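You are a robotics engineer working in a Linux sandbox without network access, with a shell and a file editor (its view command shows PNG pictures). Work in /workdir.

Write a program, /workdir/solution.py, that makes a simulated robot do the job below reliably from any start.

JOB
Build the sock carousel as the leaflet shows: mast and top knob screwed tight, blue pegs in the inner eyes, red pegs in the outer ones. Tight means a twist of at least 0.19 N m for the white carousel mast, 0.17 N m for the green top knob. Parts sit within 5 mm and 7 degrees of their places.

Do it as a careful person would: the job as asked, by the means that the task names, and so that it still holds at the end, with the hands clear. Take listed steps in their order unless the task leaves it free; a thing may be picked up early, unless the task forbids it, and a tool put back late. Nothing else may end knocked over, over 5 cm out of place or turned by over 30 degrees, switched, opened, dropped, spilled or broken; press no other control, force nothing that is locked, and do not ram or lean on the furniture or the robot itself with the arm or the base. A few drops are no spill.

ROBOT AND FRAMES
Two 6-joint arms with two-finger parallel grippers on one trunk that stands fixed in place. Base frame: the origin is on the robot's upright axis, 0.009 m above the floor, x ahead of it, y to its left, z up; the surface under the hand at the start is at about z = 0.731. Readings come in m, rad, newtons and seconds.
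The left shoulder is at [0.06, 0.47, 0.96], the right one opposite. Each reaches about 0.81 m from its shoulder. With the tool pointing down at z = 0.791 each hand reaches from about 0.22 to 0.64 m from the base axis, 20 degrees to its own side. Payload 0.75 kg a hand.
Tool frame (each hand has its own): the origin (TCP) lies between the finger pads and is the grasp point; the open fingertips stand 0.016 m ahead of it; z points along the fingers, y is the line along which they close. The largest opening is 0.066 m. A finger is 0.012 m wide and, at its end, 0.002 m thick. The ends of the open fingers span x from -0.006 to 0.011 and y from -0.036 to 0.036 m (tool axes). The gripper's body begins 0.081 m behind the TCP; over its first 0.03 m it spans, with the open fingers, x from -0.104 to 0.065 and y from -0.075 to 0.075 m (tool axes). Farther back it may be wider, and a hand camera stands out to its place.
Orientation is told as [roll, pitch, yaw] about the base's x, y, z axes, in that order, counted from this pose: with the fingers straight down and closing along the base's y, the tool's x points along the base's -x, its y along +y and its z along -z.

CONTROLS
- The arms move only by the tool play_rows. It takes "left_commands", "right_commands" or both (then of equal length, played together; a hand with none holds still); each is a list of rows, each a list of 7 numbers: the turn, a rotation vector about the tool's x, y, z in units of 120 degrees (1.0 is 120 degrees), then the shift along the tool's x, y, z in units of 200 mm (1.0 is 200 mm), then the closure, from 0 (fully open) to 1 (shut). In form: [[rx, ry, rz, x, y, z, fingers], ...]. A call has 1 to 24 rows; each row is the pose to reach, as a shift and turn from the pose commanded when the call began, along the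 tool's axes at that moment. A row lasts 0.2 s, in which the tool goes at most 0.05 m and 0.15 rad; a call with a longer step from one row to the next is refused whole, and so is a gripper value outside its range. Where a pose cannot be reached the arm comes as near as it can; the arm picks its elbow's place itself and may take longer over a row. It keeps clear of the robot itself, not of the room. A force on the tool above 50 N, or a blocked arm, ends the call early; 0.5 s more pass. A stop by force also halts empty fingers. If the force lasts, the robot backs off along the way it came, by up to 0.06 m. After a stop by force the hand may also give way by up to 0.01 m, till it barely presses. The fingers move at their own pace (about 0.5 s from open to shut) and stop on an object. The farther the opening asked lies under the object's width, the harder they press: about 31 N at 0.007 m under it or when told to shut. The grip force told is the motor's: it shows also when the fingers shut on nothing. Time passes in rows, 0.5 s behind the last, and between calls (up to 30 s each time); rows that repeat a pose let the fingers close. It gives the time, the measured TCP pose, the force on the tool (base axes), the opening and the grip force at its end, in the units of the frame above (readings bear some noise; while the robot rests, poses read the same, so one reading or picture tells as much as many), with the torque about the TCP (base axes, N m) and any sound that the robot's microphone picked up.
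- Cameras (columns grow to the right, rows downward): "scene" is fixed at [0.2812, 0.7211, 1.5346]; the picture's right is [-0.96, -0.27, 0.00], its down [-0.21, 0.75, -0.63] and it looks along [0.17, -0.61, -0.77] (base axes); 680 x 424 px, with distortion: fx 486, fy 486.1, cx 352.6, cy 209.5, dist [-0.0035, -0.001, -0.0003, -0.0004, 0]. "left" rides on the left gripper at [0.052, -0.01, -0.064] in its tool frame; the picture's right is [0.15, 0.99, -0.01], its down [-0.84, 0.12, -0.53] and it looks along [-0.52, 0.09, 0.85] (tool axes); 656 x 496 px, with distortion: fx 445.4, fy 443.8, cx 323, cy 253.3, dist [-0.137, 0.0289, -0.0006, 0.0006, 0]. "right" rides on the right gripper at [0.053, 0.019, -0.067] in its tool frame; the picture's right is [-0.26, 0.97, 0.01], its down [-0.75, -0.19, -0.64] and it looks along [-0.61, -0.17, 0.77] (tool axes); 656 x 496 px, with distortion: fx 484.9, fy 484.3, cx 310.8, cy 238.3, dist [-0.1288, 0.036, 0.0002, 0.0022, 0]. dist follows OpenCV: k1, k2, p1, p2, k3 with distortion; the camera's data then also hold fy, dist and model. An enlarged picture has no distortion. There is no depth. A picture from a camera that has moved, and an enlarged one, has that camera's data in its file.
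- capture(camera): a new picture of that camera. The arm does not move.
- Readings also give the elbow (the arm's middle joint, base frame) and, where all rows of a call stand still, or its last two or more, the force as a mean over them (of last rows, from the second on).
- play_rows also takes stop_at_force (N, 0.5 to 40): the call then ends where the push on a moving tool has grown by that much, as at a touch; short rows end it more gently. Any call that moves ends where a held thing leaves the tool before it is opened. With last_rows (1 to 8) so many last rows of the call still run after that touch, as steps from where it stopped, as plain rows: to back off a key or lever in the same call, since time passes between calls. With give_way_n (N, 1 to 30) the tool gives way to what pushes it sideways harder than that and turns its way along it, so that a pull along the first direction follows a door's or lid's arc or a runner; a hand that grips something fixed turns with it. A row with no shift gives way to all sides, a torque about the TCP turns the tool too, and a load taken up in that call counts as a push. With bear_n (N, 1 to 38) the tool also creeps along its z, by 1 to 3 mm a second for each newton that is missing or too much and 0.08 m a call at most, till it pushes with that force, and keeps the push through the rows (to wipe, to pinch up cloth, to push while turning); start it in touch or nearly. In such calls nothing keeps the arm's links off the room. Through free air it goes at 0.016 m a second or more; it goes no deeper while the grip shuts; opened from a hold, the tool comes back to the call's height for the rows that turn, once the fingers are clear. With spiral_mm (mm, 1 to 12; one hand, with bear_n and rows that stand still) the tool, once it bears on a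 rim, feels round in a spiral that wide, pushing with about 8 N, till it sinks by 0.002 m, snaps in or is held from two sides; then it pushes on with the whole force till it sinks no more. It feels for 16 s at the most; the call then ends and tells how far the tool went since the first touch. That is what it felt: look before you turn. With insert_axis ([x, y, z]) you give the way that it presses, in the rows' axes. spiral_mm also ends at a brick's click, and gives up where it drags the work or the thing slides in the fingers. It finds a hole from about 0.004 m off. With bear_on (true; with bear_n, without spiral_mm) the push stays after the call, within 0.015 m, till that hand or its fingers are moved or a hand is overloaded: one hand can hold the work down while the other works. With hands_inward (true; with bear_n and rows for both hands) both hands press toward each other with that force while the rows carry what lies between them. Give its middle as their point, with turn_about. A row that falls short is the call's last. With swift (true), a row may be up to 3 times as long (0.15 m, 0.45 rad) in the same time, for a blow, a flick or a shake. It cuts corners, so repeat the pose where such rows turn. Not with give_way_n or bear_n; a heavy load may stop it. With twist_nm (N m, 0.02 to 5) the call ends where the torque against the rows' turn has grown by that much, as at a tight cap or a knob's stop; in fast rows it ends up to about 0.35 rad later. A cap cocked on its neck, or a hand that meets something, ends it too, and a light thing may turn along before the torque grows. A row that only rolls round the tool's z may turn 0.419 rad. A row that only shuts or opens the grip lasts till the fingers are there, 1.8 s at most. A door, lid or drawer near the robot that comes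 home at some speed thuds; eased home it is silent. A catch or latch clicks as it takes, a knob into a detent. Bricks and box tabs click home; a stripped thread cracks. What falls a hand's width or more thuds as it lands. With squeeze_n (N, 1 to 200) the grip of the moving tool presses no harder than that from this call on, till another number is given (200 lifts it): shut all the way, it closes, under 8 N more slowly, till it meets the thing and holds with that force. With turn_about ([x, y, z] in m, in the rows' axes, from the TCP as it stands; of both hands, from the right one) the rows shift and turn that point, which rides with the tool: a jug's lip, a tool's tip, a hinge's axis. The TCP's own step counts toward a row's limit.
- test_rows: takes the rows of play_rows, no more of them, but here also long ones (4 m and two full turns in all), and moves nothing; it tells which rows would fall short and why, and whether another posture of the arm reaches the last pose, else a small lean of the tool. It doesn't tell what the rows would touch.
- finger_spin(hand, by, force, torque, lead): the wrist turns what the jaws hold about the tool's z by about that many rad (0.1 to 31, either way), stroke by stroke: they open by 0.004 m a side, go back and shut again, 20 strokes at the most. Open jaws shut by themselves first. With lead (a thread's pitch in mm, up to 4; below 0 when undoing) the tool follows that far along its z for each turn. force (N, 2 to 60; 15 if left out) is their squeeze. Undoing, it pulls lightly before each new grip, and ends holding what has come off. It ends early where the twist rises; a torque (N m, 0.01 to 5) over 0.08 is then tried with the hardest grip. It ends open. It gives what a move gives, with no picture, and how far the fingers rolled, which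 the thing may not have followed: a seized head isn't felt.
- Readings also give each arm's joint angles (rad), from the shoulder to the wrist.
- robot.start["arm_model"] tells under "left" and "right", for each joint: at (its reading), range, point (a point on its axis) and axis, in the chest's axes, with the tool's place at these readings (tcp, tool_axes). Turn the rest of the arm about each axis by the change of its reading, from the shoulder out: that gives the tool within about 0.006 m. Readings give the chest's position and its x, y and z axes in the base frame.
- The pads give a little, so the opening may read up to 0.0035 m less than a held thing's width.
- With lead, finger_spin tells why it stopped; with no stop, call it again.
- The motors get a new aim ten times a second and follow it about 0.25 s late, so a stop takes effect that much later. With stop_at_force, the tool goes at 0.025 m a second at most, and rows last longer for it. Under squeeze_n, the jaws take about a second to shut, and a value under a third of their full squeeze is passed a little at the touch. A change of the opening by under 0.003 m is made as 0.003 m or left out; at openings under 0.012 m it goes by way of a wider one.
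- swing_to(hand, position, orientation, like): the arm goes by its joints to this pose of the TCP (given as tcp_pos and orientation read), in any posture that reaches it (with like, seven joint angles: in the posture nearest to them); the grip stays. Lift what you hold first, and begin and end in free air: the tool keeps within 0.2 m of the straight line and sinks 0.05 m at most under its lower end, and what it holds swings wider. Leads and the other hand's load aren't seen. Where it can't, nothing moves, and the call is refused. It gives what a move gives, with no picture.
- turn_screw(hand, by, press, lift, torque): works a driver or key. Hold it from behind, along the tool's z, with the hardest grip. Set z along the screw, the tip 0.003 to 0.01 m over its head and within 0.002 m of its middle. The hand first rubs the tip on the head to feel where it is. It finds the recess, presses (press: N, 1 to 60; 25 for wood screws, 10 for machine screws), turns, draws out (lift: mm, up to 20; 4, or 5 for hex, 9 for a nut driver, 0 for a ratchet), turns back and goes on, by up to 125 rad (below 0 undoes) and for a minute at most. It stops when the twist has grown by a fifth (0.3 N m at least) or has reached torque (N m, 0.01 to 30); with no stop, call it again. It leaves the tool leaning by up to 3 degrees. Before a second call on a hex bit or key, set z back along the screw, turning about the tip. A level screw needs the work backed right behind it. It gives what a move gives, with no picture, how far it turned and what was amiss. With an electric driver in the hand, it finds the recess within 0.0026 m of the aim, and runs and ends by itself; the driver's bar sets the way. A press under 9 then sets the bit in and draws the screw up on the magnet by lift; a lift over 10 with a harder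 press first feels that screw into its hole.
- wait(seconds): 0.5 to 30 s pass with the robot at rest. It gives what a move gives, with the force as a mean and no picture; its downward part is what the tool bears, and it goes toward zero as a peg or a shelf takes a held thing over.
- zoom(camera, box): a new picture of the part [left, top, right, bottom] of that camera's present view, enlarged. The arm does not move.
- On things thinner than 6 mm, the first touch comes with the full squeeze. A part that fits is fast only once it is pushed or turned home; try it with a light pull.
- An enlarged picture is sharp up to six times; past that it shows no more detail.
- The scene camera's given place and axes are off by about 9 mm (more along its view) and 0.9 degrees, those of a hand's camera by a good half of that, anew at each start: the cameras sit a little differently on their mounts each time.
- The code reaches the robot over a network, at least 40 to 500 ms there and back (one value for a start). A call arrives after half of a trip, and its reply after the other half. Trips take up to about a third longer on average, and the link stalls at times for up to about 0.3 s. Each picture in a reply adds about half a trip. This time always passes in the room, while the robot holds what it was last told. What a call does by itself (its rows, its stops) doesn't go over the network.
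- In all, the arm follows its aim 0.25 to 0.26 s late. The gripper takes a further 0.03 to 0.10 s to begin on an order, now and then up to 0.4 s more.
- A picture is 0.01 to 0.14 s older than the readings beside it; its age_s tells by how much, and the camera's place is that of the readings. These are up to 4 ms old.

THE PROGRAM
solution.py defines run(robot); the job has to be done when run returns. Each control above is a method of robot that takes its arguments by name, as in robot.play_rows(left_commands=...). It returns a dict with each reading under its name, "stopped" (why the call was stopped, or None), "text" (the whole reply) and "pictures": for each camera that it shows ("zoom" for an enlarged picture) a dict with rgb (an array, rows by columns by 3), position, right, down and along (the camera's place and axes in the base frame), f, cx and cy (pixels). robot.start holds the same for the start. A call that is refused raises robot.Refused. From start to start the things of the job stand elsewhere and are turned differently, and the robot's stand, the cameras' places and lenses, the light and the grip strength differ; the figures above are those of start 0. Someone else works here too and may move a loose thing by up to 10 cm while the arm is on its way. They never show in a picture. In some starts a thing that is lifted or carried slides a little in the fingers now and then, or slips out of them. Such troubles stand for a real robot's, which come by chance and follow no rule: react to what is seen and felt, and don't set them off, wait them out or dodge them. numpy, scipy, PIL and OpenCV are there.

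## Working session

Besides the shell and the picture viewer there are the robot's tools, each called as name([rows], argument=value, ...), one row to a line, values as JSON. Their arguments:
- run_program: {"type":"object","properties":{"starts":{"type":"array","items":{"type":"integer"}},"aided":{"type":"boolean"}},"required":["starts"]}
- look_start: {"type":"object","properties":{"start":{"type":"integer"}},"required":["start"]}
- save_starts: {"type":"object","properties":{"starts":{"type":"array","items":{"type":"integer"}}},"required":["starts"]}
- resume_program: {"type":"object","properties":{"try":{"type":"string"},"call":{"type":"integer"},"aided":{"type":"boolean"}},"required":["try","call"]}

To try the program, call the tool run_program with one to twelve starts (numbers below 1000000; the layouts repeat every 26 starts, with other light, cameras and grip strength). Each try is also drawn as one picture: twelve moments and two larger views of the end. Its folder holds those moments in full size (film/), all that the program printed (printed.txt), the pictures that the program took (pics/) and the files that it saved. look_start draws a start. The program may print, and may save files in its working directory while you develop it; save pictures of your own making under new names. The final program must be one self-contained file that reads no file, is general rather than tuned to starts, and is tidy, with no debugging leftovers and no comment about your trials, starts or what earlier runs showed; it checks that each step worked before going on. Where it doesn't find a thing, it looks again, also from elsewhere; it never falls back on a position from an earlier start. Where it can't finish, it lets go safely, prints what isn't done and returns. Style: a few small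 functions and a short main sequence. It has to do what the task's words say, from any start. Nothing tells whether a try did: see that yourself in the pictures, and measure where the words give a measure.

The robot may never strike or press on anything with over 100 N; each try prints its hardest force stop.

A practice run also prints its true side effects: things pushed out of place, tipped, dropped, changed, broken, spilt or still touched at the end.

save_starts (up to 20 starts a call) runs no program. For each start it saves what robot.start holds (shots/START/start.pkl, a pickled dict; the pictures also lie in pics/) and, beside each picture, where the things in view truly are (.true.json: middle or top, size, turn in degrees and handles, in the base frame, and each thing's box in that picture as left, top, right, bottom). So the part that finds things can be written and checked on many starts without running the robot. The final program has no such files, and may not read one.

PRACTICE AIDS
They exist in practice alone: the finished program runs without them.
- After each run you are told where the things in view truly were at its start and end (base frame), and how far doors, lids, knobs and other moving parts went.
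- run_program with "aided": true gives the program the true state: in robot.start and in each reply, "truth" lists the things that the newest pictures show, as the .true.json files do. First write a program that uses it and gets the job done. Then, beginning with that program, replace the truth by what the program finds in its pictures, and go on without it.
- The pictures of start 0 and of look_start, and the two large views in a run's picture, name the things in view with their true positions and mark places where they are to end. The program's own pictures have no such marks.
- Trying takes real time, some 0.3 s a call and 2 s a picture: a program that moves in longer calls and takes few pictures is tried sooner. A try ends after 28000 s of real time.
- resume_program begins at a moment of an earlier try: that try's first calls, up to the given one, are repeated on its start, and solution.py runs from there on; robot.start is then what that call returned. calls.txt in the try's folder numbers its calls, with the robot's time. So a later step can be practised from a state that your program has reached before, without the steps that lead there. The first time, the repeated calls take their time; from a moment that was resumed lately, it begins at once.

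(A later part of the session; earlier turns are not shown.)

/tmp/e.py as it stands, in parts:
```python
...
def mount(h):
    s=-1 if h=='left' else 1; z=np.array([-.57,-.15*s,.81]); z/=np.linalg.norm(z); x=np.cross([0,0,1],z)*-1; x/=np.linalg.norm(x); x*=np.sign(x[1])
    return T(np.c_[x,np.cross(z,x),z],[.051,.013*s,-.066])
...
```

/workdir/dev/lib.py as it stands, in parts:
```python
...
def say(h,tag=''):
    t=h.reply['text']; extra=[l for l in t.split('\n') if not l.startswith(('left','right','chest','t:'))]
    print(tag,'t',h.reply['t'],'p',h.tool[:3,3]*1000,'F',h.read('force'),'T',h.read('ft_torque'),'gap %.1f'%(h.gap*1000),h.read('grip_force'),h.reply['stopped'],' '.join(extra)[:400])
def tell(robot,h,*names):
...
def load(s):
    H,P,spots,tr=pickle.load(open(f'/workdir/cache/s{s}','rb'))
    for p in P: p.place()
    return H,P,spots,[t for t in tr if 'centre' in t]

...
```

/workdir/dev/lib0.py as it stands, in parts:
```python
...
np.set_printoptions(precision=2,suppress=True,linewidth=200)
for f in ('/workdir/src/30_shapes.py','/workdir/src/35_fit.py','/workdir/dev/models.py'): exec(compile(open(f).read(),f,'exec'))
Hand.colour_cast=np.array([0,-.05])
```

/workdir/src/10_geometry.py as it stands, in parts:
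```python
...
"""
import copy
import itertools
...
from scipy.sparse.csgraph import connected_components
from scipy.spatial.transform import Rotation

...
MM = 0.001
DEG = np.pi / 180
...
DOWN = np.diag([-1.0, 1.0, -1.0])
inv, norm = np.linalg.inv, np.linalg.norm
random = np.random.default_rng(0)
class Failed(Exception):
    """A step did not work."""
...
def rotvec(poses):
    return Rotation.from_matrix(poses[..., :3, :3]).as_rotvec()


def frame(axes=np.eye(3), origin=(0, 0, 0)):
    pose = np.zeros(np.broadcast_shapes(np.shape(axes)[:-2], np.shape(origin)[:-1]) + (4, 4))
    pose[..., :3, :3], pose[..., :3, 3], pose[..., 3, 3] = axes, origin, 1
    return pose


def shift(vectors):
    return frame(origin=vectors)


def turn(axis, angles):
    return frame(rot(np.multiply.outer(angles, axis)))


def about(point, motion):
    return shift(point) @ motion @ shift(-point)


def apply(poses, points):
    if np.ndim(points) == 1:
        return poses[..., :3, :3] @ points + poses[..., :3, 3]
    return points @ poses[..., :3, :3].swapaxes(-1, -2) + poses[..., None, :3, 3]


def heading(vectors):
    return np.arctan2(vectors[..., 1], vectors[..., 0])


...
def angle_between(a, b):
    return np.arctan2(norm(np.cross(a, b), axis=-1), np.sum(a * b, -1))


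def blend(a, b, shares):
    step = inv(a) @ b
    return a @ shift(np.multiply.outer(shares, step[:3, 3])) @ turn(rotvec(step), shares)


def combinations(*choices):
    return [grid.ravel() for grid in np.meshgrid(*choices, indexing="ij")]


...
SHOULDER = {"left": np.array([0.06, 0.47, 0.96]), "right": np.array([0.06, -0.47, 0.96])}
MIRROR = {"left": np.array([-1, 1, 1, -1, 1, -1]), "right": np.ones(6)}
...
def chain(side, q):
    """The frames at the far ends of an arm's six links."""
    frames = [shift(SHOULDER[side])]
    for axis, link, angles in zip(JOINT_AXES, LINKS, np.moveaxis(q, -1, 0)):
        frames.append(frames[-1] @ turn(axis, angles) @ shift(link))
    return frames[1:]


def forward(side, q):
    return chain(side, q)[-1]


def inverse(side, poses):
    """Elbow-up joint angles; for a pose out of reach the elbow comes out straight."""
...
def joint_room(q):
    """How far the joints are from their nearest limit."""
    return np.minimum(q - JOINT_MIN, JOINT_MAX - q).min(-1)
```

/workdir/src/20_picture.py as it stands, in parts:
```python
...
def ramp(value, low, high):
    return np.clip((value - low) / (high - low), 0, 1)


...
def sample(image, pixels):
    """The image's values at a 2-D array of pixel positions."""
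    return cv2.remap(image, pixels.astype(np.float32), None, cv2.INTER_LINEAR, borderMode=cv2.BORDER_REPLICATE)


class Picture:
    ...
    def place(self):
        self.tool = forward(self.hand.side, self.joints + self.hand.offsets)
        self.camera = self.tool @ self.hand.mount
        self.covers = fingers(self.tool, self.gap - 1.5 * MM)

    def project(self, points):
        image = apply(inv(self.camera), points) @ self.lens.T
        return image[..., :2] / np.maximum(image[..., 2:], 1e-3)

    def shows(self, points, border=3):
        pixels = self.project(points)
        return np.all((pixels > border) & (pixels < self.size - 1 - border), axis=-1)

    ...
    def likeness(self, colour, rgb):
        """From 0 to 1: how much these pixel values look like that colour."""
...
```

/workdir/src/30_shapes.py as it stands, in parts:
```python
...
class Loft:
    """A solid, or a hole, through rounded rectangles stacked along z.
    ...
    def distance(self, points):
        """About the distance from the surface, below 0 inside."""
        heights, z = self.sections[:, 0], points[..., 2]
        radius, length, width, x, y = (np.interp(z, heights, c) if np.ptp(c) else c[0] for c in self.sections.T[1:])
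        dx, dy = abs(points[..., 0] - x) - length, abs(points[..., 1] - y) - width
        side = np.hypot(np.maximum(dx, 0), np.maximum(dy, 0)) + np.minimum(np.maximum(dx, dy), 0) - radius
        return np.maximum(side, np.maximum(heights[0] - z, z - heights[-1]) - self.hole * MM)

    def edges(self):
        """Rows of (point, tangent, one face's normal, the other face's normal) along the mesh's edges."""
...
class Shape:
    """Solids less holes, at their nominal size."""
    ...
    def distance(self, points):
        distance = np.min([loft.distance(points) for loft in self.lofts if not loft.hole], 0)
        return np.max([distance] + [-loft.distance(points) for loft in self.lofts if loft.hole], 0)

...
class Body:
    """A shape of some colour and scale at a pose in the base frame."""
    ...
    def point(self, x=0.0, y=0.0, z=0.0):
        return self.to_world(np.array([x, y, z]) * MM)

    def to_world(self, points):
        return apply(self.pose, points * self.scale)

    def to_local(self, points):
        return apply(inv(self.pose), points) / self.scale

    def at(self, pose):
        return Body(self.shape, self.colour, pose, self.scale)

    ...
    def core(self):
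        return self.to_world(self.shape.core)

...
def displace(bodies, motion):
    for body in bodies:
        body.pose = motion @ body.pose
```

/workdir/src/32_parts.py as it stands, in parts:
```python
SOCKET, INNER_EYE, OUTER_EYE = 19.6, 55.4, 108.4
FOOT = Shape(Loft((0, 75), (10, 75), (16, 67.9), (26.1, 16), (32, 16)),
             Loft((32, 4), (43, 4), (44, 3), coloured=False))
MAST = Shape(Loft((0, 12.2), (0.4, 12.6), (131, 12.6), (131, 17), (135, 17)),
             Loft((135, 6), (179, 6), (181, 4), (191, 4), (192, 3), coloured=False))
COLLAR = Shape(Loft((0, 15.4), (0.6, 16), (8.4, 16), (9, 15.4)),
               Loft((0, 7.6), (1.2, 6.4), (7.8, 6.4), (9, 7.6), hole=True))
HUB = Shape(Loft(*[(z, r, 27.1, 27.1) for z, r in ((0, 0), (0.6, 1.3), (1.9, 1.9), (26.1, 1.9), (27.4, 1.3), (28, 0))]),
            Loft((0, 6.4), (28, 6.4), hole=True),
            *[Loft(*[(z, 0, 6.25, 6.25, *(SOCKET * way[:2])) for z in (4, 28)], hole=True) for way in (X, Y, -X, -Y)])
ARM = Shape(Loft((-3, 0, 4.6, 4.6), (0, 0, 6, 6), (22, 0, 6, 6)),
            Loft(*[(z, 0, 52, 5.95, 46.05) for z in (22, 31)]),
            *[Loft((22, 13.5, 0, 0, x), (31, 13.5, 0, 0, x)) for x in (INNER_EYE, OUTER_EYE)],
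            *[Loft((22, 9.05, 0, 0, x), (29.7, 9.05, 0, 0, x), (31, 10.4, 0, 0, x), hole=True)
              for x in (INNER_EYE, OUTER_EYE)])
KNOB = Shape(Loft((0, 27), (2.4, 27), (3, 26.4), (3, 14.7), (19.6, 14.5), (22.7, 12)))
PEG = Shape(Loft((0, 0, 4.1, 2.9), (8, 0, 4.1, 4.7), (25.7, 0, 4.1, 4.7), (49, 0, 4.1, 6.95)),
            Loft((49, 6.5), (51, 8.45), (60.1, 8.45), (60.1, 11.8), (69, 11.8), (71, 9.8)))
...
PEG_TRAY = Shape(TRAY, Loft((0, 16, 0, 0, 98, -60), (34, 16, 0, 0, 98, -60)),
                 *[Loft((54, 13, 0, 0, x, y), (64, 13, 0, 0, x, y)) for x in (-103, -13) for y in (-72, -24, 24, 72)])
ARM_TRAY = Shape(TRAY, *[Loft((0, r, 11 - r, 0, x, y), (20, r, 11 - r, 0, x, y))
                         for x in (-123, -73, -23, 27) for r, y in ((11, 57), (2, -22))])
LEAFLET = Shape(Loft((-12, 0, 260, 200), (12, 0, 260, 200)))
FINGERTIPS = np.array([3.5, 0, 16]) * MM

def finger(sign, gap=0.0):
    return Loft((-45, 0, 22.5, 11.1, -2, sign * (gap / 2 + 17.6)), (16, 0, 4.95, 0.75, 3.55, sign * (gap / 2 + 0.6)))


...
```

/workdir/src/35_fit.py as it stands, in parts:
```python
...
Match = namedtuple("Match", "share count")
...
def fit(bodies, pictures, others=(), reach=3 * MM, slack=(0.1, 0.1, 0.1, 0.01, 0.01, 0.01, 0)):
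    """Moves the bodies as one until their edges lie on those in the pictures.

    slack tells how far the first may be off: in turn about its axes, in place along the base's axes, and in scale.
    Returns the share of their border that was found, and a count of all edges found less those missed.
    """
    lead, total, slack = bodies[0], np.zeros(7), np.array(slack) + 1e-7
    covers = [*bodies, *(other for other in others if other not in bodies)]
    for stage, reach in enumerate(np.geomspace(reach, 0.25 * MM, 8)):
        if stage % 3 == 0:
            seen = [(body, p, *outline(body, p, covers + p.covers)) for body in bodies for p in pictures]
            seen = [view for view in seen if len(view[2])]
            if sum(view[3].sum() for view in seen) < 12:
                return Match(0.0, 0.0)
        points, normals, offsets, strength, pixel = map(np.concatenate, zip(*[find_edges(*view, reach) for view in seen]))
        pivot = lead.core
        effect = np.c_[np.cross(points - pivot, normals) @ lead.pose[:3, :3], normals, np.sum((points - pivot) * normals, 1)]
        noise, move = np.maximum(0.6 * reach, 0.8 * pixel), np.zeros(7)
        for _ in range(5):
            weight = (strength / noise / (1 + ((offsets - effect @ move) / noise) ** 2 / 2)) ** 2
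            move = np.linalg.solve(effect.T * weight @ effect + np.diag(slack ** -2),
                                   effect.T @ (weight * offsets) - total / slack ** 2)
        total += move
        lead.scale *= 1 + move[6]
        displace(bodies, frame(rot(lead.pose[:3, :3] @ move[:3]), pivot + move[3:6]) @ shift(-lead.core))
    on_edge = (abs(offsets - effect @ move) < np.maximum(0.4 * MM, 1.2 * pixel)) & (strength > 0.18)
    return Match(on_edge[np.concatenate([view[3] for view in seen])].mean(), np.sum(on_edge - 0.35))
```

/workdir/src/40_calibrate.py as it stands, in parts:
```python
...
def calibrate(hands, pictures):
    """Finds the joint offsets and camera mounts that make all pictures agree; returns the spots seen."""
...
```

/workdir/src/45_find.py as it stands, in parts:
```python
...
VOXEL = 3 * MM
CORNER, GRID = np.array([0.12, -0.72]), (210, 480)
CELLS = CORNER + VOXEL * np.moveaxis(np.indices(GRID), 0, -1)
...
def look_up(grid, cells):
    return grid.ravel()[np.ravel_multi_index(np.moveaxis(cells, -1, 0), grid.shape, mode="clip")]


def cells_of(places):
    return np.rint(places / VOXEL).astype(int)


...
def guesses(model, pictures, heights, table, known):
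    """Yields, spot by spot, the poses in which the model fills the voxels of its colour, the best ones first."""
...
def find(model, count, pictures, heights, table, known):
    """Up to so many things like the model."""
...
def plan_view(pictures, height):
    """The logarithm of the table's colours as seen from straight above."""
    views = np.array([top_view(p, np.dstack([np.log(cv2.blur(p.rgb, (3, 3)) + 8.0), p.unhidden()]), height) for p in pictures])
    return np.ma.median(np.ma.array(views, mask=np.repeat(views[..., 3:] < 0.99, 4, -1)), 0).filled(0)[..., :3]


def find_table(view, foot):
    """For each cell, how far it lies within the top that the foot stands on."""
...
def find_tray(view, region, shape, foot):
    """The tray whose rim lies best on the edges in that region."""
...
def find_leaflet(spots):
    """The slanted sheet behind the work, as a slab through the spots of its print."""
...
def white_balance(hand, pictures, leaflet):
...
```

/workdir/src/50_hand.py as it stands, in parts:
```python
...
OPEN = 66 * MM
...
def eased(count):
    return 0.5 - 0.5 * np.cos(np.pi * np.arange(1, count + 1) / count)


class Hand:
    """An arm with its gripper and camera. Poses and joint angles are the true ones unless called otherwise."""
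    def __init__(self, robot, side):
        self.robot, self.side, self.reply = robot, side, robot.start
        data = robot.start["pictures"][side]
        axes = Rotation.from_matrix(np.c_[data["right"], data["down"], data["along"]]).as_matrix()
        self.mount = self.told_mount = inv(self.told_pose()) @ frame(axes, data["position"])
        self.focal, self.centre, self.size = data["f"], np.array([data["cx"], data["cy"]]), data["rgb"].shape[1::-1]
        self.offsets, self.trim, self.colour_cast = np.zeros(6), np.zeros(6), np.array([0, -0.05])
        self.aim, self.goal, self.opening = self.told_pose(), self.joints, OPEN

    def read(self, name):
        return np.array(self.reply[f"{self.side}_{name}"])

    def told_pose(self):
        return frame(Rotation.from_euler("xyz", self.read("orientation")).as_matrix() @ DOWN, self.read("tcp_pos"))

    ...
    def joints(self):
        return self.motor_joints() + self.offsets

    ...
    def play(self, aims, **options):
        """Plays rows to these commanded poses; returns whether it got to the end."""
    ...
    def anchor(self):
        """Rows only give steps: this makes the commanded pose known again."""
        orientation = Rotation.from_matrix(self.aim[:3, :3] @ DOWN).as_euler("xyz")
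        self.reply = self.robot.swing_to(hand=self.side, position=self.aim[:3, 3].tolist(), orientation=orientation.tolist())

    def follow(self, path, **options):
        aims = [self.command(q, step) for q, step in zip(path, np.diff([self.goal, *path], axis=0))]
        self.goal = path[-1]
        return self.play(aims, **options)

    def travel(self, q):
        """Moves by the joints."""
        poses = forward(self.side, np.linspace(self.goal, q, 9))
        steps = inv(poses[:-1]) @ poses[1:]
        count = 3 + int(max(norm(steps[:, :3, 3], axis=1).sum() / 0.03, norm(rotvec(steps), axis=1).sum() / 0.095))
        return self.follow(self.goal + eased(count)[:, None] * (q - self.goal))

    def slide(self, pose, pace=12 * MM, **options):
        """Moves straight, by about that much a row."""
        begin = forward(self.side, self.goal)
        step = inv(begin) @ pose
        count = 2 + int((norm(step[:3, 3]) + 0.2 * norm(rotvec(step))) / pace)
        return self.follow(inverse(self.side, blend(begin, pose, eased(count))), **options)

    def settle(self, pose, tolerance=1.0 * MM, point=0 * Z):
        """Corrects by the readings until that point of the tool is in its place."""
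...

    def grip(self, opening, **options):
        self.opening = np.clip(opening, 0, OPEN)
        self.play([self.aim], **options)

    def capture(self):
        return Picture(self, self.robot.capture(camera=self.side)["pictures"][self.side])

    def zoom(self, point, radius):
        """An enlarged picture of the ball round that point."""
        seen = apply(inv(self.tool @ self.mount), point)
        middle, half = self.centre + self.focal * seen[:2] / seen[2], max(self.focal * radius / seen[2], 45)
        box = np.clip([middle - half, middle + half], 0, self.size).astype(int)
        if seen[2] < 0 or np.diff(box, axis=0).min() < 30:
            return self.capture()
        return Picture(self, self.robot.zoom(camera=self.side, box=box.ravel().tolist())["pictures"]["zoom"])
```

```bash
cd /workdir
python - <<'E'
s=open('src/50_hand.py').read()
s=s[:s.index('    def zoom(')]+'\n'
s=s.replace('''        self.focal, self.centre, self.size = data["f"], np.array([data["cx"], data["cy"]]), data["rgb"].shape[1::-1]
''','').replace('''self.told_pose(), self.joints, OPEN
''','''self.told_pose(), self.joints, OPEN
        self.load, self.hold, self.taken = None, None, None
''')
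a=s.index('    def travel('); b=s.index('    def slide(')
s=s[:a]+'''    def travel(self, path):
        """Moves along a path of the joints at an even speed."""
        poses = forward(self.side, path)
        steps = inv(poses[:-1]) @ poses[1:]
        rows = np.cumsum([0, *np.maximum(norm(steps[:, :3, 3], axis=1) / 0.03, norm(rotvec(steps), axis=1) / 0.095)])
        times = rows[-1] * eased(3 + int(rows[-1]))
        return self.follow(np.column_stack([np.interp(times, rows, angles) for angles in path.T]))

'''+s[b:]
s=s.replace('''        return self.follow(inverse(self.side, blend(begin, pose, eased(count))), **options)
''','''        path = inverse(self.side, blend(begin, pose, eased(count)))
        if joint_room(path[-1]) < -0.12 or abs(np.diff([self.goal, *path], axis=0)).max() > 1:
            raise Failed("a pose is out of reach")
        return self.follow(path)
''').replace("pace=12 * MM, **options)","pace=12 * MM)")
s=s.replace('''    def grip(self, opening''','''    def press(self, force):
        """Bears down with about that force from where the tool stands; with 0 the arm rests without strain."""
        self.goal = self.joints
        elbow, *_, tool = chain(self.side, self.goal)[1:]
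        levers = norm(tool[:2, 3] - [SHOULDER[self.side][:2], elbow[:2, 3]], axis=1)
        self.trim = np.r_[0, force * levers * [0.0046, 0.0054], 0, 0, 0]
        self.follow([self.goal] * 2)

    def grip(self, opening''')
s=s.replace('''    def capture(self):
''','''    def capture(self):
        if self.load:
            self.load.pose = self.tool @ self.hold
''')
open('src/50_hand.py','w').write(s)
s=open('src/35_fit.py').read()
s=s.replace("** 2 / 2)) ** 2\n","** 2 / 2)) ** 2 / (1 + len(points) / 60)\n"); open('src/35_fit.py','w').write(s)
s=open('src/32_parts.py').read()
s=s.replace("FINGERTIPS = np","""TRUNK = Shape(Loft((0, 0, 160, 700), (850, 0, 160, 700)), *[Loft((0, 70, 0, 0, 60, y), (990, 70, 0, 0, 60, y)) for y in (-470, 470)])
FINGERTIPS = np"""); open('src/32_parts.py','w').write(s)
E
cat > src/33_job.py <<'E'
# ---------------------------------------------------------------- the leaflet's steps, and ways to grip each part

Step = namedtuple("Step", "name shape colour base seats depth thread", defaults=[0])
Grip = namedtuple("Grip", "pose width cost")
QUARTERS, ALL_ROUND = turn(Z, np.arange(0, 360, 90) * DEG), turn(Z, np.arange(0, 360, 15) * DEG)
SYMMETRY = {FOOT: ALL_ROUND, MAST: ALL_ROUND, COLLAR: np.r_[ALL_ROUND, ALL_ROUND @ about(4.5 * MM * Z, turn(X, np.pi))],
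            HUB: QUARTERS, ARM: QUARTERS[:1], KNOB: ALL_ROUND, PEG: ALL_ROUND}


def offset(x, z):
    return shift(np.array([x, 0, z]) * MM)


STEPS = [Step("white mast", MAST, "white", FOOT, [offset(0, 32)], 6 * MM, thread=6 * MM),
         Step("black collar", COLLAR, "black", MAST, [offset(0, 135)], 57 * MM),
         Step("green hub", HUB, "green", MAST, [offset(0, 144)], 48 * MM),
         Step("white arms", ARM, "white", HUB, QUARTERS @ offset(SOCKET, 6), 25 * MM),
         Step("green knob", KNOB, "green", HUB, [offset(0, 39.5)], 2 * MM, thread=6.5 * MM),
         Step("blue pegs", PEG, "blue", ARM, [offset(INNER_EYE, -29.1)], 60 * MM),
         Step("red pegs", PEG, "red", ARM, [offset(OUTER_EYE, -29.1)], 60 * MM)]
COUNT = {MAST: 1, COLLAR: 1, HUB: 1, ARM: 4, KNOB: 1, PEG: 4}


def grips(x, z, width, pitches, turned=np.eye(4), cost=0.0):
    """Grips across the part's y at that point. At a pitch above 0 the camera looks from lower down and sees more."""
    return [Grip(offset(x, z) @ turned @ turn(Y, -pitch * DEG) @ frame(DOWN), width * MM,
                 cost + abs(pitch - 10) / 60 + ramp(-pitch, 0, 30)) for pitch in pitches]


PITCHES = [-90, -75, -60, -45, -35, -25, -12, 0, 10, 18, 25, 31, 37, 45, 60, 75, 90]
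GRIPS = {FOOT: grips(0, 33, 32, PITCHES[3:-2]),
         MAST: grips(0, 133, 34, PITCHES[3:-3]) + grips(0, 100, 25.2, [-105, -90, -75, -60, 60, 75, 90, 105]),
         COLLAR: grips(0, 7, 32, PITCHES), HUB: grips(0, 15, 58, PITCHES), KNOB: grips(0, 12, 29, PITCHES),
         ARM: grips(2, 29, 12, PITCHES[3:-3]) + grips(2, 29, 12, PITCHES[3:-3], QUARTERS[2], 0.7),
         PEG: grips(0, 66.5, 23.6, PITCHES)}
PAD = np.array([3.5, 0, 12]) * MM


E
python - <<'E'
s=open('/workdir/src/30_shapes.py').read()
s=s.replace('''    def at(self, pose):''','''    def place(self, poses):
        """Poses given on the shape, in the base frame."""
        return self.pose @ frame(poses[..., :3, :3], poses[..., :3, 3] * self.scale)

    def at(self, pose):''')
open('/workdir/src/30_shapes.py','w').write(s)
E
cat > src/55_bench.py <<'E'
# ---------------------------------------------------------------- the bench, and moving about over it

class Bench:
    """The hands, and what is known of the table and the things on it."""

    def __init__(self, robot):
        self.hands = [Hand(robot, side) for side in SHOULDER]
        self.errors = (Failed, robot.Refused)
        self.height, self.table = 0.75, np.ones(GRID)
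        self.fixtures, self.loose, self.built, self.tight = [Body(TRUNK, "black", np.eye(4))], [], [], set()
        self.setbacks = 0

    @property
    def foot(self):
        return self.built[0]

    def bodies(self, *but):
        loads = [hand.load for hand in self.hands if hand.load]
        return [body for body in self.fixtures + self.loose + self.built + loads if body not in but]

    def other(self, hand):
        return self.hands[hand is self.hands[0]]

    def nearest_hand(self, point):
        return min(self.hands, key=lambda hand: norm(point - SHOULDER[hand.side]))

    def within_table(self, points):
        return look_up(self.table, cells_of(points[..., :2] - CORNER))


def of_kind(bodies, step):
    return [body for body in bodies if (body.shape, body.colour) == (step.shape, step.colour)]


def hand_balls(hand, q, gap):
    """Centres and radii of balls that cover the fingers, the gripper, its cameras, the forearm and the load."""
    balls = [(0, y, -92, 27) for y in (-54, -27, 0, 27, 54)] + [(55, hand.mount[1, 3] / MM, -75, 23)]
    balls += [(-80, 0, -130, 42), (-40, 0, -112, 28), (0, 0, -130, 40), (0, 0, -170, 40)]
    for sign, z in itertools.product((1, -1), (15.2, 11, 5, -3, -14, -28, -45, -62)):
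        sections = finger(sign, gap / MM).sections / MM
        length, radius, x, y = (np.interp(z, sections[:, 0], column) for column in sections.T[2:])
        balls += [(x + k * (length - radius), y, z, radius) for k in (-1, 0, 1)]
    if hand.load:
        outside = hand.load.at(hand.hold).to_world(hand.load.shape.edges[:, 0]) / MM
        balls += [(*point, 3) for point in outside[::len(outside) // 30]]
    balls, frames = np.array(balls) * MM, chain(hand.side, q)
    forearm = apply(frames[2], np.outer(np.arange(6), -0.05 * Z))
    return np.concatenate([apply(frames[5], balls[:, :3]), forearm], -2), np.r_[balls[:, 3], [0.04] * 6]


def clearance(bench, hand, q, gap, ignored=()):
    """How far each of the hand's balls is from everything else at these joint angles."""
    centres, radii = hand_balls(hand, q, gap)
    room = np.minimum(centres[..., 2] - bench.height + MM, 0.08)
    for body in bench.bodies(hand.load, *ignored):
        local = body.to_local(centres.reshape(-1, 3)).reshape(centres.shape)
        near = np.maximum(body.shape.low - local, local - body.shape.high).max(-1) < radii + 0.03
        room[near] = np.minimum(room[near], body.shape.distance(local[near]) * body.scale)
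    other = bench.other(hand)
    others, sizes = hand_balls(other, other.joints, other.gap)
    apart = (distance.cdist(centres.reshape(-1, 3), others) - sizes).min(1).reshape(room.shape)
    return np.minimum(room, apart) - radii


def effort(bench, hand, poses, gap, ignored=()):
    """How awkward each series of tool poses is; infinite where it is out of reach or in collision."""
    q = inverse(hand.side, poses)
    able = (joint_room(q).min(-1) > 0.03) & (abs(np.diff(q, axis=-2)).max((-1, -2), initial=0) < 0.9)
    q, costs = q[able], np.full(able.shape, np.inf)
    if able.any():
        room = clearance(bench, hand, q, gap, ignored).min(-2)
        strain = 1.5 * ramp(q[..., 2], 1.1, 0.45) ** 2 + ramp(q[..., 4], 0.7, 0.2) + abs(q) @ [0, 0, 0, 0.15, 0, 0.05]
        crowding = 0.1 * np.sum(ramp(room, 8 * MM, 0) ** 2, -1) + ramp(joint_room(q).min(-1), 0.15, 0)
        costs[able] = np.where(room.min(-1) > -0.5 * MM, strain.mean(-1) + crowding, np.inf)
    return costs + random.uniform(0, 0.3 * min(bench.setbacks, 3), costs.shape)


def route(bench, hand, goal):
    """A path of the joints that keeps clear of things, and keeps a load over the table."""
    shares = np.linspace(0, 1, 36)
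    straight = hand.goal + np.outer(shares, goal - hand.goal)
    detours, trials = np.sin(np.pi * np.outer(shares, [1, 2, 3])) / [1, 2, 3], np.zeros((1, 3, 6))
    for spread in np.geomspace(0.3, 0.08, 8):
        paths = straight + detours @ trials
        room, tool = clearance(bench, hand, paths, max(hand.gap, hand.opening)).min(-1), forward(hand.side, paths)[..., :3, 3]
        wanted = np.minimum(*[room[0, k] + 0.25 * norm(tool - tool[0, k], axis=-1) for k in (0, -1)]).clip(None, 25 * MM)
        lack = np.maximum(wanted - room, 0) / (10 * MM) + 50 * np.maximum(min(0, joint_room(straight).min()) - joint_room(paths), 0)
        faults = np.sum(lack ** 2 + (0.1 * ramp(bench.within_table(tool), 0.04, 0) if hand.load else 0), 1)
        best = np.argmin(faults + norm(trials, axis=(1, 2)))
        if faults[best] < 0.7:
            break
        trials = trials[best] + np.r_[0 * trials[:1], random.normal(0, spread, (40, 3, 6)) * [0.6, 1, 1, 0.5, 1, 0.2]]
    if room[best].min() < min(0, room[0, 0], room[0, -1]) - 3 * MM:
        raise Failed("there is no clear way for the arm")
    return paths[best]


def go(bench, hand, goal):
    if abs(goal - hand.goal).max() > 1e-3:
        if not hand.travel(route(bench, hand, goal)):
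            raise Failed(f"the {hand.side} arm was stopped: {hand.reply['stopped']}")
        hand.anchor()


def park(bench, hand):
    go(bench, hand, PARKED * MIRROR[hand.side])


def go_to(bench, hand, pose):
    if not bench.other(hand).load:
        park(bench, bench.other(hand))
    go(bench, hand, inverse(hand.side, pose))


E
cat > src/60_stock.py <<'E'
# ---------------------------------------------------------------- taking stock

def survey(bench):
    """Pictures of the whole table by both hands; after a setback they are taken from other places."""
    pictures = []
    for hand in bench.hands:
        park(bench, bench.other(hand))
        if not hand.load:
            hand.opening = OPEN
        for q in SURVEY * MIRROR[hand.side] + random.normal(0, 0.04 * min(bench.setbacks, 2), SURVEY.shape):
            if joint_room(q) > 0 and clearance(bench, hand, q, OPEN).min() > 20 * MM:
                go(bench, hand, q)
                pictures.append(hand.capture())
    return pictures


def look_around(bench, hand, point):
    """Close pictures of a point from several sides."""
    yaw, tilt, roll = np.array(combinations(range(0, 360, 30), (5, 25, 45), range(0, 360, 45))) * DEG
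    ahead = apply(hand.mount, np.array([0, -0.04, 0.22]))
    poses = shift(point) @ turn(Z, yaw) @ turn(Y, tilt) @ frame(DOWN) @ turn(Z, roll) @ shift(-ahead)
    eyes, chosen = apply(poses, hand.mount[:3, 3]), []
    costs = effort(bench, hand, np.stack([poses, shift(-20 * MM * Z) @ poses], 1), OPEN)
    costs += 5 * ramp(angle_between(eyes - point, Z), 40 * DEG, 70 * DEG)
    while len(chosen) < 5 and costs.min() < np.inf:
        chosen.append(costs.argmin())
        costs += 4 * ramp(norm(eyes - eyes[chosen[-1]], axis=1), 0.15, 0)
    hand.opening = OPEN
    for pose in sorted(poses[chosen], key=lambda pose: inverse(hand.side, pose)[5]):
        go_to(bench, hand, pose)
        yield hand.capture()


def find_foot(bench, pictures, scale, scale_slack):
    model = Body(FOOT, "green", np.eye(4), scale)
    for poses in itertools.islice(guesses(model, pictures, np.arange(0.72, 0.81, VOXEL), bench.table > 0, bench.fixtures), 3):
        foot, slack = model.at(poses[0]), (0, 0, 0, 0.02, 0.02, 0.02, scale_slack)
        fit([foot], pictures, reach=10 * MM, slack=slack)
        if fit([foot], pictures, slack=slack).share > 0.4:
            return foot
    raise Failed("the foot is not to be found")


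def get_bearings(bench):
    """Calibrates the arms and finds the table, the leaflet, the trays, the foot and the parts."""
    pictures = survey(bench)
    leaflet = find_leaflet(calibrate(bench.hands, pictures))
    for hand, sheet in itertools.product(bench.hands, leaflet):
        white_balance(hand, pictures, sheet)
    bench.fixtures[1:] = leaflet
    foot = find_foot(bench, pictures, 1.0, 0.1)
    bench.built, bench.height = [foot], foot.point()[2]
    view = plan_view(pictures, bench.height + 4 * MM)
    bench.table = find_table(view, foot)
    find_parts(bench, pictures)
    peg_side = np.sign(sum(part.core[1] - foot.core[1] for part in bench.loose if part.shape is PEG))
    for shape, side in ((PEG_TRAY, peg_side), (ARM_TRAY, -peg_side)):
        region = (bench.table > 9 * MM) & (side * (CELLS[..., 1] - foot.core[1]) > 0.08)
        bench.fixtures.append(find_tray(view, region, shape, foot))


def search_heights(bench):
    return np.arange(bench.height, max(bench.height + 0.15, *(part.core[2] + 0.06 for part in bench.built)), VOXEL)


def find_parts(bench, pictures):
    bench.loose = []
    for step in STEPS:
        count = COUNT[step.shape] - len(of_kind(bench.bodies(), step))
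        if count:
            model = Body(step.shape, step.colour, np.eye(4), bench.foot.scale)
            bench.loose += find(model, count, pictures, search_heights(bench), bench.table > 0, bench.bodies())


def take_stock(bench):
    """Finds the carousel, how it is turned, and the loose parts anew."""
    pictures = survey(bench)
    displace(bench.built, shift(find_foot(bench, pictures, bench.foot.scale, 0).point() - bench.foot.point()))
    spins, scores = about(bench.foot.point(), turn(Z, np.arange(0, 360, 3) * DEG)), 0
    for part, p in itertools.product(bench.built, pictures):
        points = apply(spins, part.to_world(part.shape.inside))
        scores += np.sum(p.likeness(part.colour, sample(p.rgb, p.project(points))) * p.shows(points), 1)
    displace(bench.built, spins[scores.argmax()])
    fit(bench.built, pictures, reach=8 * MM, slack=CAROUSEL_SLACK)
    find_parts(bench, pictures)


def inspect(bench, part):
    """Makes sure from close by how a part lies."""
    pictures = list(look_around(bench, bench.nearest_hand(part.core), part.core))
    near = (bench.table > 0) & (norm(CELLS - part.core[:2], axis=2) < 0.09 + part.core[2] - bench.height)
    found = find(part, 1, pictures, search_heights(bench), near, bench.bodies(part))
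    if not found:
        raise Failed("a part is not where it seemed to be")
    part.pose, part.share = found[0].pose, 1.0


CAROUSEL_SLACK = (0, 0, 0.1, 0.01, 0.01, 0.002, 0)


def locate(bench, part, picture):
    """Measures a loose or held part anew."""
    for reach in (4 * MM, 10 * MM, 4 * MM):
        if fit([part], [picture], bench.bodies(), reach, (0.05, 0.05, 0.1, 0.005, 0.005, 0.002, 0)).share > 0.45:
            return
    raise Failed("a part is not where it was")


def locate_carousel(bench, part, picture):
    """Measures the carousel anew; returns that part of it as it sits within its play."""
    for reach in (6 * MM, 15 * MM, 6 * MM):
        fit(bench.built, [picture], bench.bodies(), reach, CAROUSEL_SLACK)
        seen = part.at(part.pose)
        if fit([seen], [picture], bench.bodies(part), 2 * MM, (0.003, 0.003, 0.03, 0.002, 0.002, 0.001, 0)).share > 0.45:
            return seen
    raise Failed("the carousel is not where it was")


E
cat > src/65_plan.py <<'E'
# ---------------------------------------------------------------- planning how a part gets to its seat

Seat = namedtuple("Seat", "base pose")
Move = namedtuple("Move", "cost hand body pose width")
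NO_MOVE = Move(np.inf, None, None, None, None)
LIFT, STAND_OFF, HOVER, PLAY = 90 * MM, 60 * MM, 25 * MM, 12 * MM


def cheapest(moves):
    return min(moves, key=lambda move: move.cost, default=NO_MOVE)


def sits_in(part, pose, rise=0.0):
    """Whether the part has that pose, or stands over it by no more than the rise."""
    apart = inv(pose) @ part.place(SYMMETRY[part.shape])
    apart = apart[norm(rotvec(apart), axis=1).argmin()]
    miss = apply(apart, part.shape.core) - part.shape.core
    return norm(miss[:2]) < 4 * MM and -5 * MM < miss[2] < 3.5 * MM + rise and norm(rotvec(apart) * [1, 1, 0.5]) < 8 * DEG


def free_seats(bench, step):
    return [Seat(base, pose) for base in bench.built if base.shape is step.base for pose in step.seats
            if not any(sits_in(part, base.place(pose), step.thread) for part in of_kind(bench.built, step))]


def spun_like(pose, model, shape):
    """The pose, and for a round shape turned about its axis to come nearest to the model."""
    apart = pose[:3, :3].T @ model[:3, :3]
    return pose if shape in (HUB, ARM) else pose @ turn(Z, np.arctan2(apart[1, 0] - apart[0, 1], apart[0, 0] + apart[1, 1]))


def grip_poses(part, grip):
    return part.place(SYMMETRY[part.shape] @ grip.pose) @ shift(-PAD)


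def plan_take(bench, hand, part, grip):
    poses, width = grip_poses(part, grip), grip.width * part.scale
    way = [poses @ shift(-STAND_OFF * k * Z) for k in (1, 0.4, 0)] + [shift(LIFT * k * Z) @ poses for k in (0.4, 1)]
    costs = effort(bench, hand, np.stack(way, -3), min(width + PLAY, OPEN)) + 3 * abs(poses[:, 2, 1]) + grip.cost
    return Move(costs.min(), hand, part, poses[costs.argmin()], width)


def seated_poses(bench, step, seat):
    """The poses that a part may have when it is let go. The hub is to face the hand that puts in the arms."""
    if step.shape is not HUB:
        return seat.base.place(seat.pose @ shift(step.thread * Z) @ SYMMETRY[step.shape])
    arms = [part.core for part in bench.loose if part.shape is ARM] or [seat.base.core]
    facing = heading(seat.base.point() - SHOULDER[bench.nearest_hand(np.mean(arms, 0)).side]) - seat.base.yaw
    return seat.base.place(seat.pose @ turn(Z, facing + sum(combinations(range(0, 360, 90), (-20, 0, 20))) * DEG))


def plan_put(bench, hand, step, seat, hold, width):
    poses = seated_poses(bench, step, seat) @ inv(hold)
    way = [shift(height * Z) @ poses for height in (step.depth + HOVER + 10 * MM, step.depth / 2, 0)]
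    costs = effort(bench, hand, np.stack(way + [poses @ shift(-STAND_OFF * 0.7 * Z)], -3), min(width + PLAY * 0.7, OPEN))
    costs += 1.5 * ramp(bench.within_table(seat.base.place(seat.pose)[:3, 3]), 0.03, 0)
    return Move(costs.min(), hand, seat, poses[costs.argmin()], width)


def plan_transfer(bench, step):
    """The best way to take one of the step's parts such that it can also be put on."""
    best = NO_MOVE
    for grip, hand in itertools.product(sorted(GRIPS[step.shape], key=lambda grip: grip.cost), bench.hands):
        take = cheapest(plan_take(bench, hand, part, grip) for part in of_kind(bench.loose, step) if grip.cost < best.cost)
        if take.cost < best.cost:
            hold = inv(take.pose) @ take.body.pose
            put = cheapest(plan_put(bench, hand, step, seat, hold, take.width) for seat in free_seats(bench, step))
            best = cheapest([best, take._replace(cost=take.cost + put.cost)])
    return best


def plan_with_spin(bench, step):
    """The angle by which to turn the carousel first, if that helps much, and the way to take the part."""
    plans = {0: plan_transfer(bench, step)}
    if plans[0].cost > 3.5 and any(part.shape is ARM for part in bench.built):
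        for angle in np.array([-135, -90, -45, 45, 90, 135, 180]) * DEG:
            spin = about(bench.foot.point(), turn(Z, angle))
            toll = 0.8 + 0.1 * abs(angle) + 0.1 * plan_spin(bench, angle).cost
            displace(bench.built, spin)
            take = plan_transfer(bench, step)
            displace(bench.built, inv(spin))
            plans[angle] = take._replace(cost=take.cost + toll)
    return min(plans.items(), key=lambda plan: plan[1].cost)


def arc(bench, angle, count):
    return about(bench.foot.point(), turn(Z, angle * np.r_[0, eased(count)]))


def plan_spin(bench, angle):
    """The best way to straddle one of the carousel's arms and lead it round."""
    moves, arms = [], [part for part in bench.built if part.shape is ARM]
    for hand, arm in itertools.product(bench.hands, arms):
        poses = np.vstack([grip_poses(arm, grip) for way in QUARTERS[::2] for grip in grips(26, 25, 12, (-15, 0, 15), way)])
        costs = effort(bench, hand, np.stack([poses @ shift(-STAND_OFF * Z), poses], 1), 12 * MM + PLAY)
        costs += effort(bench, hand, arc(bench, angle, 9) @ (poses @ shift(-40 * MM * Z))[:, None], OPEN, bench.built)
        moves.append(Move(costs.min(), hand, arm, poses[costs.argmin()], 12 * MM * arm.scale))
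    return cheapest(moves)


def best_stand(bench):
    """Where the foot can be slid to so that one hand stands upright over it and the other reaches it too."""
    foot, points = bench.foot, np.dstack([CELLS, np.full(GRID, bench.height)])
    taken = bench.table < 0
    for body in bench.bodies(*bench.built):
        taken |= np.minimum(body.distance(points), body.distance(points + 8 * MM * Z)) < 0
    room = VOXEL * ndimage.distance_transform_edt(~taken) - FOOT.high[0] * foot.scale
    on_the_way = look_up(room, cells_of(np.linspace(foot.point()[:2], CELLS, 12) - CORNER))
    near, far = np.sort([norm(CELLS - shoulder[:2], axis=2) for shoulder in SHOULDER.values()], 0)
    costs = 8 * np.maximum(near - 0.505, 0) + far + 0.2 * norm(points - foot.point(), axis=2)
    costs += 0.4 * ramp(room, 25 * MM, 5 * MM) ** 2 + 10 * (on_the_way.min(0) < np.minimum(on_the_way[0] - VOXEL, 8 * MM))
    return points[np.unravel_index(costs.argmin(), GRID)], look_up(costs, cells_of(foot.point()[:2] - CORNER)) - costs.min()


def plan_drag(bench, way):
    moves = []
    for hand, grip in itertools.product(bench.hands, GRIPS[FOOT]):
        poses, width = grip_poses(bench.foot, grip), grip.width * bench.foot.scale
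        costs = effort(bench, hand, np.stack([poses @ shift(-STAND_OFF * Z), poses], 1), width + PLAY) + grip.cost
        costs += effort(bench, hand, shift(np.outer([0, 0.5, 1], way)) @ poses[:, None], width + PLAY, bench.built)
        moves.append(Move(costs.min(), hand, bench.foot, poses[costs.argmin()], width))
    return cheapest(moves)


E
cat > src/70_act.py <<'E'
# ---------------------------------------------------------------- handling the parts

def approach(bench, move):
    """Brings the open fingers round the body, which is measured anew on the way."""
    hand, body, planned = move.hand, move.body, move.body.pose
    hand.opening = min(move.width + PLAY, OPEN)
    go_to(bench, hand, move.pose @ shift(-STAND_OFF * Z))
    for back in (25 * MM, 0):
        (locate_carousel if body in bench.built else locate)(bench, body, hand.capture())
        goal = spun_like(body.pose, planned, body.shape) @ inv(planned) @ move.pose
        if not back:
            hand.settle(goal @ shift(-22 * MM * Z), 1.2 * MM)
        hand.slide(goal @ shift(-back * Z))
    hand.settle(goal, point=PAD)
    if norm(apply(hand.tool, PAD) - apply(goal, PAD)) > 3 * MM:
        raise Failed("something is in the fingers' way")


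def shut_on(hand, width, squeeze=200):
    hand.grip(0, squeeze_n=squeeze)
    if not -6 * MM < hand.gap - width < 3 * MM:
        raise Failed("the fingers did not close on the part")


def let_go(hand):
    """Opens the fingers a little and draws them back."""
    hand.press(0)
    hand.grip(hand.gap + PLAY)
    hand.load = None
    hand.slide(hand.tool @ shift(-STAND_OFF * 0.7 * Z))


def check_load(bench, hand):
    """Measures how the part lies in the fingers; returns the picture."""
    if hand.gap < hand.taken.width - 7 * MM:
        raise Failed("the part slipped out of the fingers")
    picture = hand.capture()
    locate(bench, hand.load, picture)
    hand.hold = inv(picture.tool) @ hand.load.pose
    return picture


def pick_up(bench, move):
    hand = move.hand
    approach(bench, move)
    hold = inv(hand.tool) @ move.body.pose
    shut_on(hand, move.width)
    bench.loose.remove(move.body)
    hand.load, hand.hold, hand.taken = move.body, hold, move._replace(pose=hand.tool)
    hand.slide(shift(LIFT * Z) @ hand.tool)
    check_load(bench, hand)


def lower(hand, goal):
    """Goes down to the goal in short steps for as long as nothing stops it; returns the height left."""
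    left = hand.tool[2, 3] - goal[2, 3]
    while left > 0.8 * MM:
        hand.slide(shift(max(left - 11 * MM, -1.5 * MM) * Z) @ goal, 6 * MM)
        before, left = left, hand.tool[2, 3] - goal[2, 3]
        if before - left < 0.8 * MM:
            break
    return left


def line_up(bench, move, step, nudge):
    """Holds the part just over its seat; returns the tool's pose with the part in it."""
    hand, seat, part = move.hand, move.body, move.hand.load
    wanted, depth = inv(seat.base.pose) @ move.pose @ hand.hold, step.depth * part.scale
    for _ in range(5):
        base = locate_carousel(bench, seat.base, check_load(bench, hand))
        seated = spun_like(base.pose @ wanted, move.pose @ hand.hold, PEG if part.shape is HUB else part.shape)
        goal, tip = seated @ inv(hand.hold), hand.hold[:3, 3]
        above = shift((depth + 4 * MM) * Z) @ goal
        miss = apply(above, tip) - apply(hand.tool, tip)
        if norm(miss) < 2.5 * MM:
            hand.settle(shift(nudge) @ above, 0.6 * MM, tip)
            return shift(nudge) @ goal
        if norm(miss[:2]) > 6 * MM:
            hand.slide(shift(max(-miss[2], 0) * Z) @ above)
        hand.slide(above)
        hand.settle(above, 1.2 * MM, tip)
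    raise Failed("the part would not line up with its seat")


def put_on(bench, hand, step):
    move = cheapest(plan_put(bench, hand, step, seat, hand.hold, hand.taken.width) for seat in free_seats(bench, step))
    if move.cost == np.inf:
        raise Failed("no seat is within reach")
    part, depth = hand.load, step.depth * hand.load.scale
    go_to(bench, hand, shift((depth + HOVER) * Z) @ move.pose)
    for nudge in np.array([0 * X, 0 * X, X, -X, Y, -Y]) * 1.8 * MM:
        goal = line_up(bench, move, step, apply(turn(Z, heading(move.pose[:3, 1]) + np.pi / 2), nudge))
        if lower(hand, goal) < max(3 * MM, 0.4 * depth):
            break
        hand.slide(shift((depth + 8 * MM) * Z) @ goal)
    else:
        raise Failed("the part would not go in")
    part.pose = goal @ hand.hold
    bench.loose.append(part)
    let_go(hand)
    picture = hand.capture()
    locate_carousel(bench, move.body.base, picture)
    locate(bench, part, picture)
    if not note_seated(bench, step):
        raise Failed("the part did not stay in its seat")


def note_seated(bench, step):
    """Counts a part that sits in one of the step's seats as built in; returns whether there is one."""
    for part, seat in itertools.product(of_kind(bench.loose, step), free_seats(bench, step)):
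        if sits_in(part, seat.base.place(seat.pose), step.thread):
            part.pose = spun_like(seat.base.place(seat.pose @ shift(step.thread * Z)), part.pose, ARM if part.shape is ARM else PEG)
            bench.loose.remove(part)
            bench.built.append(part)
            return True
    return False


def put_back(bench, hand):
    part = hand.load
    go_to(bench, hand, shift(LIFT * Z) @ hand.taken.pose)
    hand.settle(shift(LIFT * Z) @ hand.taken.pose)
    lower(hand, hand.taken.pose)
    part.pose = hand.tool @ hand.hold
    bench.loose.append(part)
    let_go(hand)


def spin_carousel(bench, angle):
    move = plan_spin(bench, angle)
    hand = move.hand
    approach(bench, move)
    hand.grip(move.width + 3 * MM)
    spins = arc(bench, angle, 4 + int(abs(angle) / 0.07))
    arrived = hand.follow(inverse(hand.side, spins @ hand.tool))
    displace(bench.built, spins[-1])
    let_go(hand)
    locate_carousel(bench, move.body, hand.capture())
    if not arrived:
        raise Failed("the carousel would not turn")


def bring_foot_in_reach(bench):
    stand, gain = best_stand(bench)
    if gain < 0.12:
        return
    move = plan_drag(bench, (stand - bench.foot.point()) * [1, 1, 0])
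    if move.cost == np.inf:
        return
    hand = move.hand
    approach(bench, move)
    shut_on(hand, move.width)
    begin, way = hand.tool, (stand - bench.foot.point()) * [1, 1, 0]
    for goal in inverse(hand.side, shift(np.outer(np.r_[eased(3 + int(norm(way) / 0.015)), 1, 1], way)) @ begin):
        hand.follow(np.linspace(hand.goal, goal, 4)[1:])
        most = np.array([0.2, 0.03, 0.03, 0.08, 0.1, 0.05])
        hand.trim = np.clip(hand.trim + 0.6 * (goal - hand.joints), -most, most)
    displace(bench.built, shift((hand.tool - begin)[:3, 3] * [1, 1, 0]))
    let_go(hand)
    locate_carousel(bench, bench.foot, hand.capture())


# ---------------------------------------------------------------- screwing

SCREW_GRIPS = {MAST: (133, 34 * MM), KNOB: (12, 29 * MM)}
PITCH, STROKE, TIGHT = 1.25 * MM, 5.4, 0.4
ROLL = np.eye(6)[5]


def screw_pose(hand, part, roll):
    centre = part.point(z=SCREW_GRIPS[part.shape][0]) + PAD * Z
    return shift(centre) @ turn(Z, heading(centre - SHOULDER[hand.side])) @ frame(DOWN) @ turn(Z, roll)


def regrip(bench, hand, part, roll, squeeze):
    """Rolls the open hand back, centres it on the part and grips again."""
    width = SCREW_GRIPS[part.shape][1] * part.scale
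    hand.press(0)
    hand.grip(width + PLAY)
    hand.follow([hand.goal + ROLL * share * (roll - hand.goal[5]) for share in np.linspace(0, 1, 4)])
    hand.anchor()
    hand.settle(screw_pose(hand, locate_carousel(bench, part, hand.capture()), roll), 0.7 * MM, PAD * Z)
    hand.press(0)
    shut_on(hand, width, squeeze)


def run_down(hand):
    """One light stroke; returns whether the part still ran freely."""
    hand.press(9)
    return hand.follow(hand.goal + np.outer(np.linspace(0, STROKE, 41)[1:], ROLL), twist_nm=0.12)


def pull_tight(hand):
    """Bears down, so that the foot does not turn along, and twists in small steps; returns whether it got tight."""
    hand.press(20)
    for q in hand.goal + np.outer(np.arange(1, 25) * 0.035, ROLL):
        hand.follow([q] * 3)
        if hand.read("ft_torque")[2] > TIGHT:
            return True
    return False


def screw_tight(bench, step):
    bring_foot_in_reach(bench)
    part, hand = of_kind(bench.built, step)[0], bench.nearest_hand(bench.foot.point())
    home = next(base for base in bench.built if base.shape is step.base)
    approach(bench, Move(0, hand, part, screw_pose(hand, part, -STROKE / 2), SCREW_GRIPS[part.shape][1] * part.scale))
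    for _ in range(12):
        regrip(bench, hand, part, -STROKE / 2, 16)
        ran_freely = run_down(hand)
        left = (part.pose - home.place(step.seats[0]))[2, 3]
        displace([part], shift(-min(left, PITCH * (hand.joints[5] + STROKE / 2) / (2 * np.pi)) * Z))
        if not ran_freely:
            break
    regrip(bench, hand, part, -0.5, 200)
    is_tight = pull_tight(hand)
    let_go(hand)
    hand.slide(shift(30 * MM * Z) @ hand.tool)
    if not is_tight or not sits_in(locate_carousel(bench, part, hand.capture()), home.place(step.seats[0])):
        raise Failed("the part did not screw down tight")
    part.pose = home.place(step.seats[0])
    bench.tight.add(step.name)


E
cat > src/90_main.py <<'E'
# ---------------------------------------------------------------- the job

def is_done(bench, step):
    return len(of_kind(bench.built, step)) == COUNT[step.shape] and (not step.thread or step.name in bench.tight)


def fetch(bench, step):
    """Picks up a part for this step; returns the hand that holds it."""
    if step.shape is MAST:
        bring_foot_in_reach(bench)
    for part in of_kind(bench.loose, step):
        if part.share < (0.45 if part.upright else 1):
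            inspect(bench, part)
    angle, move = plan_with_spin(bench, step)
    if move.cost == np.inf:
        raise Failed("no such part lies where it can be taken")
    if angle:
        spin_carousel(bench, angle)
    pick_up(bench, move)
    return move.hand


def advance(bench, step):
    """Does the next piece of the step."""
    if not free_seats(bench, step):
        screw_tight(bench, step)
    elif not note_seated(bench, step):
        put_on(bench, next((hand for hand in bench.hands if hand.load), None) or fetch(bench, step), step)


def free_hands(bench, keep_load):
    for hand in bench.hands:
        if hand.load and hand.gap > hand.taken.width - 7 * MM:
            if not keep_load:
                put_back(bench, hand)
        elif hand.load or clearance(bench, hand, hand.joints, hand.gap).min() < 15 * MM:
            let_go(hand)


def persist(bench, action, *arguments):
    """Does it; after a setback it frees the hands, looks at everything again and tries anew."""
    for bench.setbacks in range(6):
        try:
            if bench.setbacks and bench.built:
                free_hands(bench, keep_load=bench.setbacks % 2 == 1)
                take_stock(bench)
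            return action(bench, *arguments)
        except bench.errors as error:
            reason = error
            print(f"Setback: {reason}")
    raise Failed(reason)


def run(robot):
    bench = Bench(robot)
    try:
        for hand in bench.hands:
            hand.travel(np.linspace(hand.goal, hand.goal - [0, 0.25, 0, 0, 0, 0], 9))
        persist(bench, get_bearings)
        for step in STEPS:
            while not is_done(bench, step):
                persist(bench, advance, step)
    except bench.errors as error:
        print(f"Giving up: {error}. Not done: {', '.join(step.name for step in STEPS if not is_done(bench, step))}.")
        with contextlib.suppress(*bench.errors):
            free_hands(bench, keep_load=False)
    for hand in bench.hands:
        with contextlib.suppress(*bench.errors):
            park(bench, hand)
E
sed -i 's/^import copy/import contextlib\nimport copy/; s/^from scipy.spatial.transform/from scipy.spatial import distance\nfrom scipy.spatial.transform/' src/10_geometry.py; sed -i 's/from scipy.spatial import distance/from scipy.spatial.distance import cdist/' src/10_geometry.py; sed -i 's/distance.cdist/cdist/' src/55_bench.py; python -c "
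import sys; sys.path[:0]=['dev']
from lib import *
print('ok')"
```

```text
ok
```

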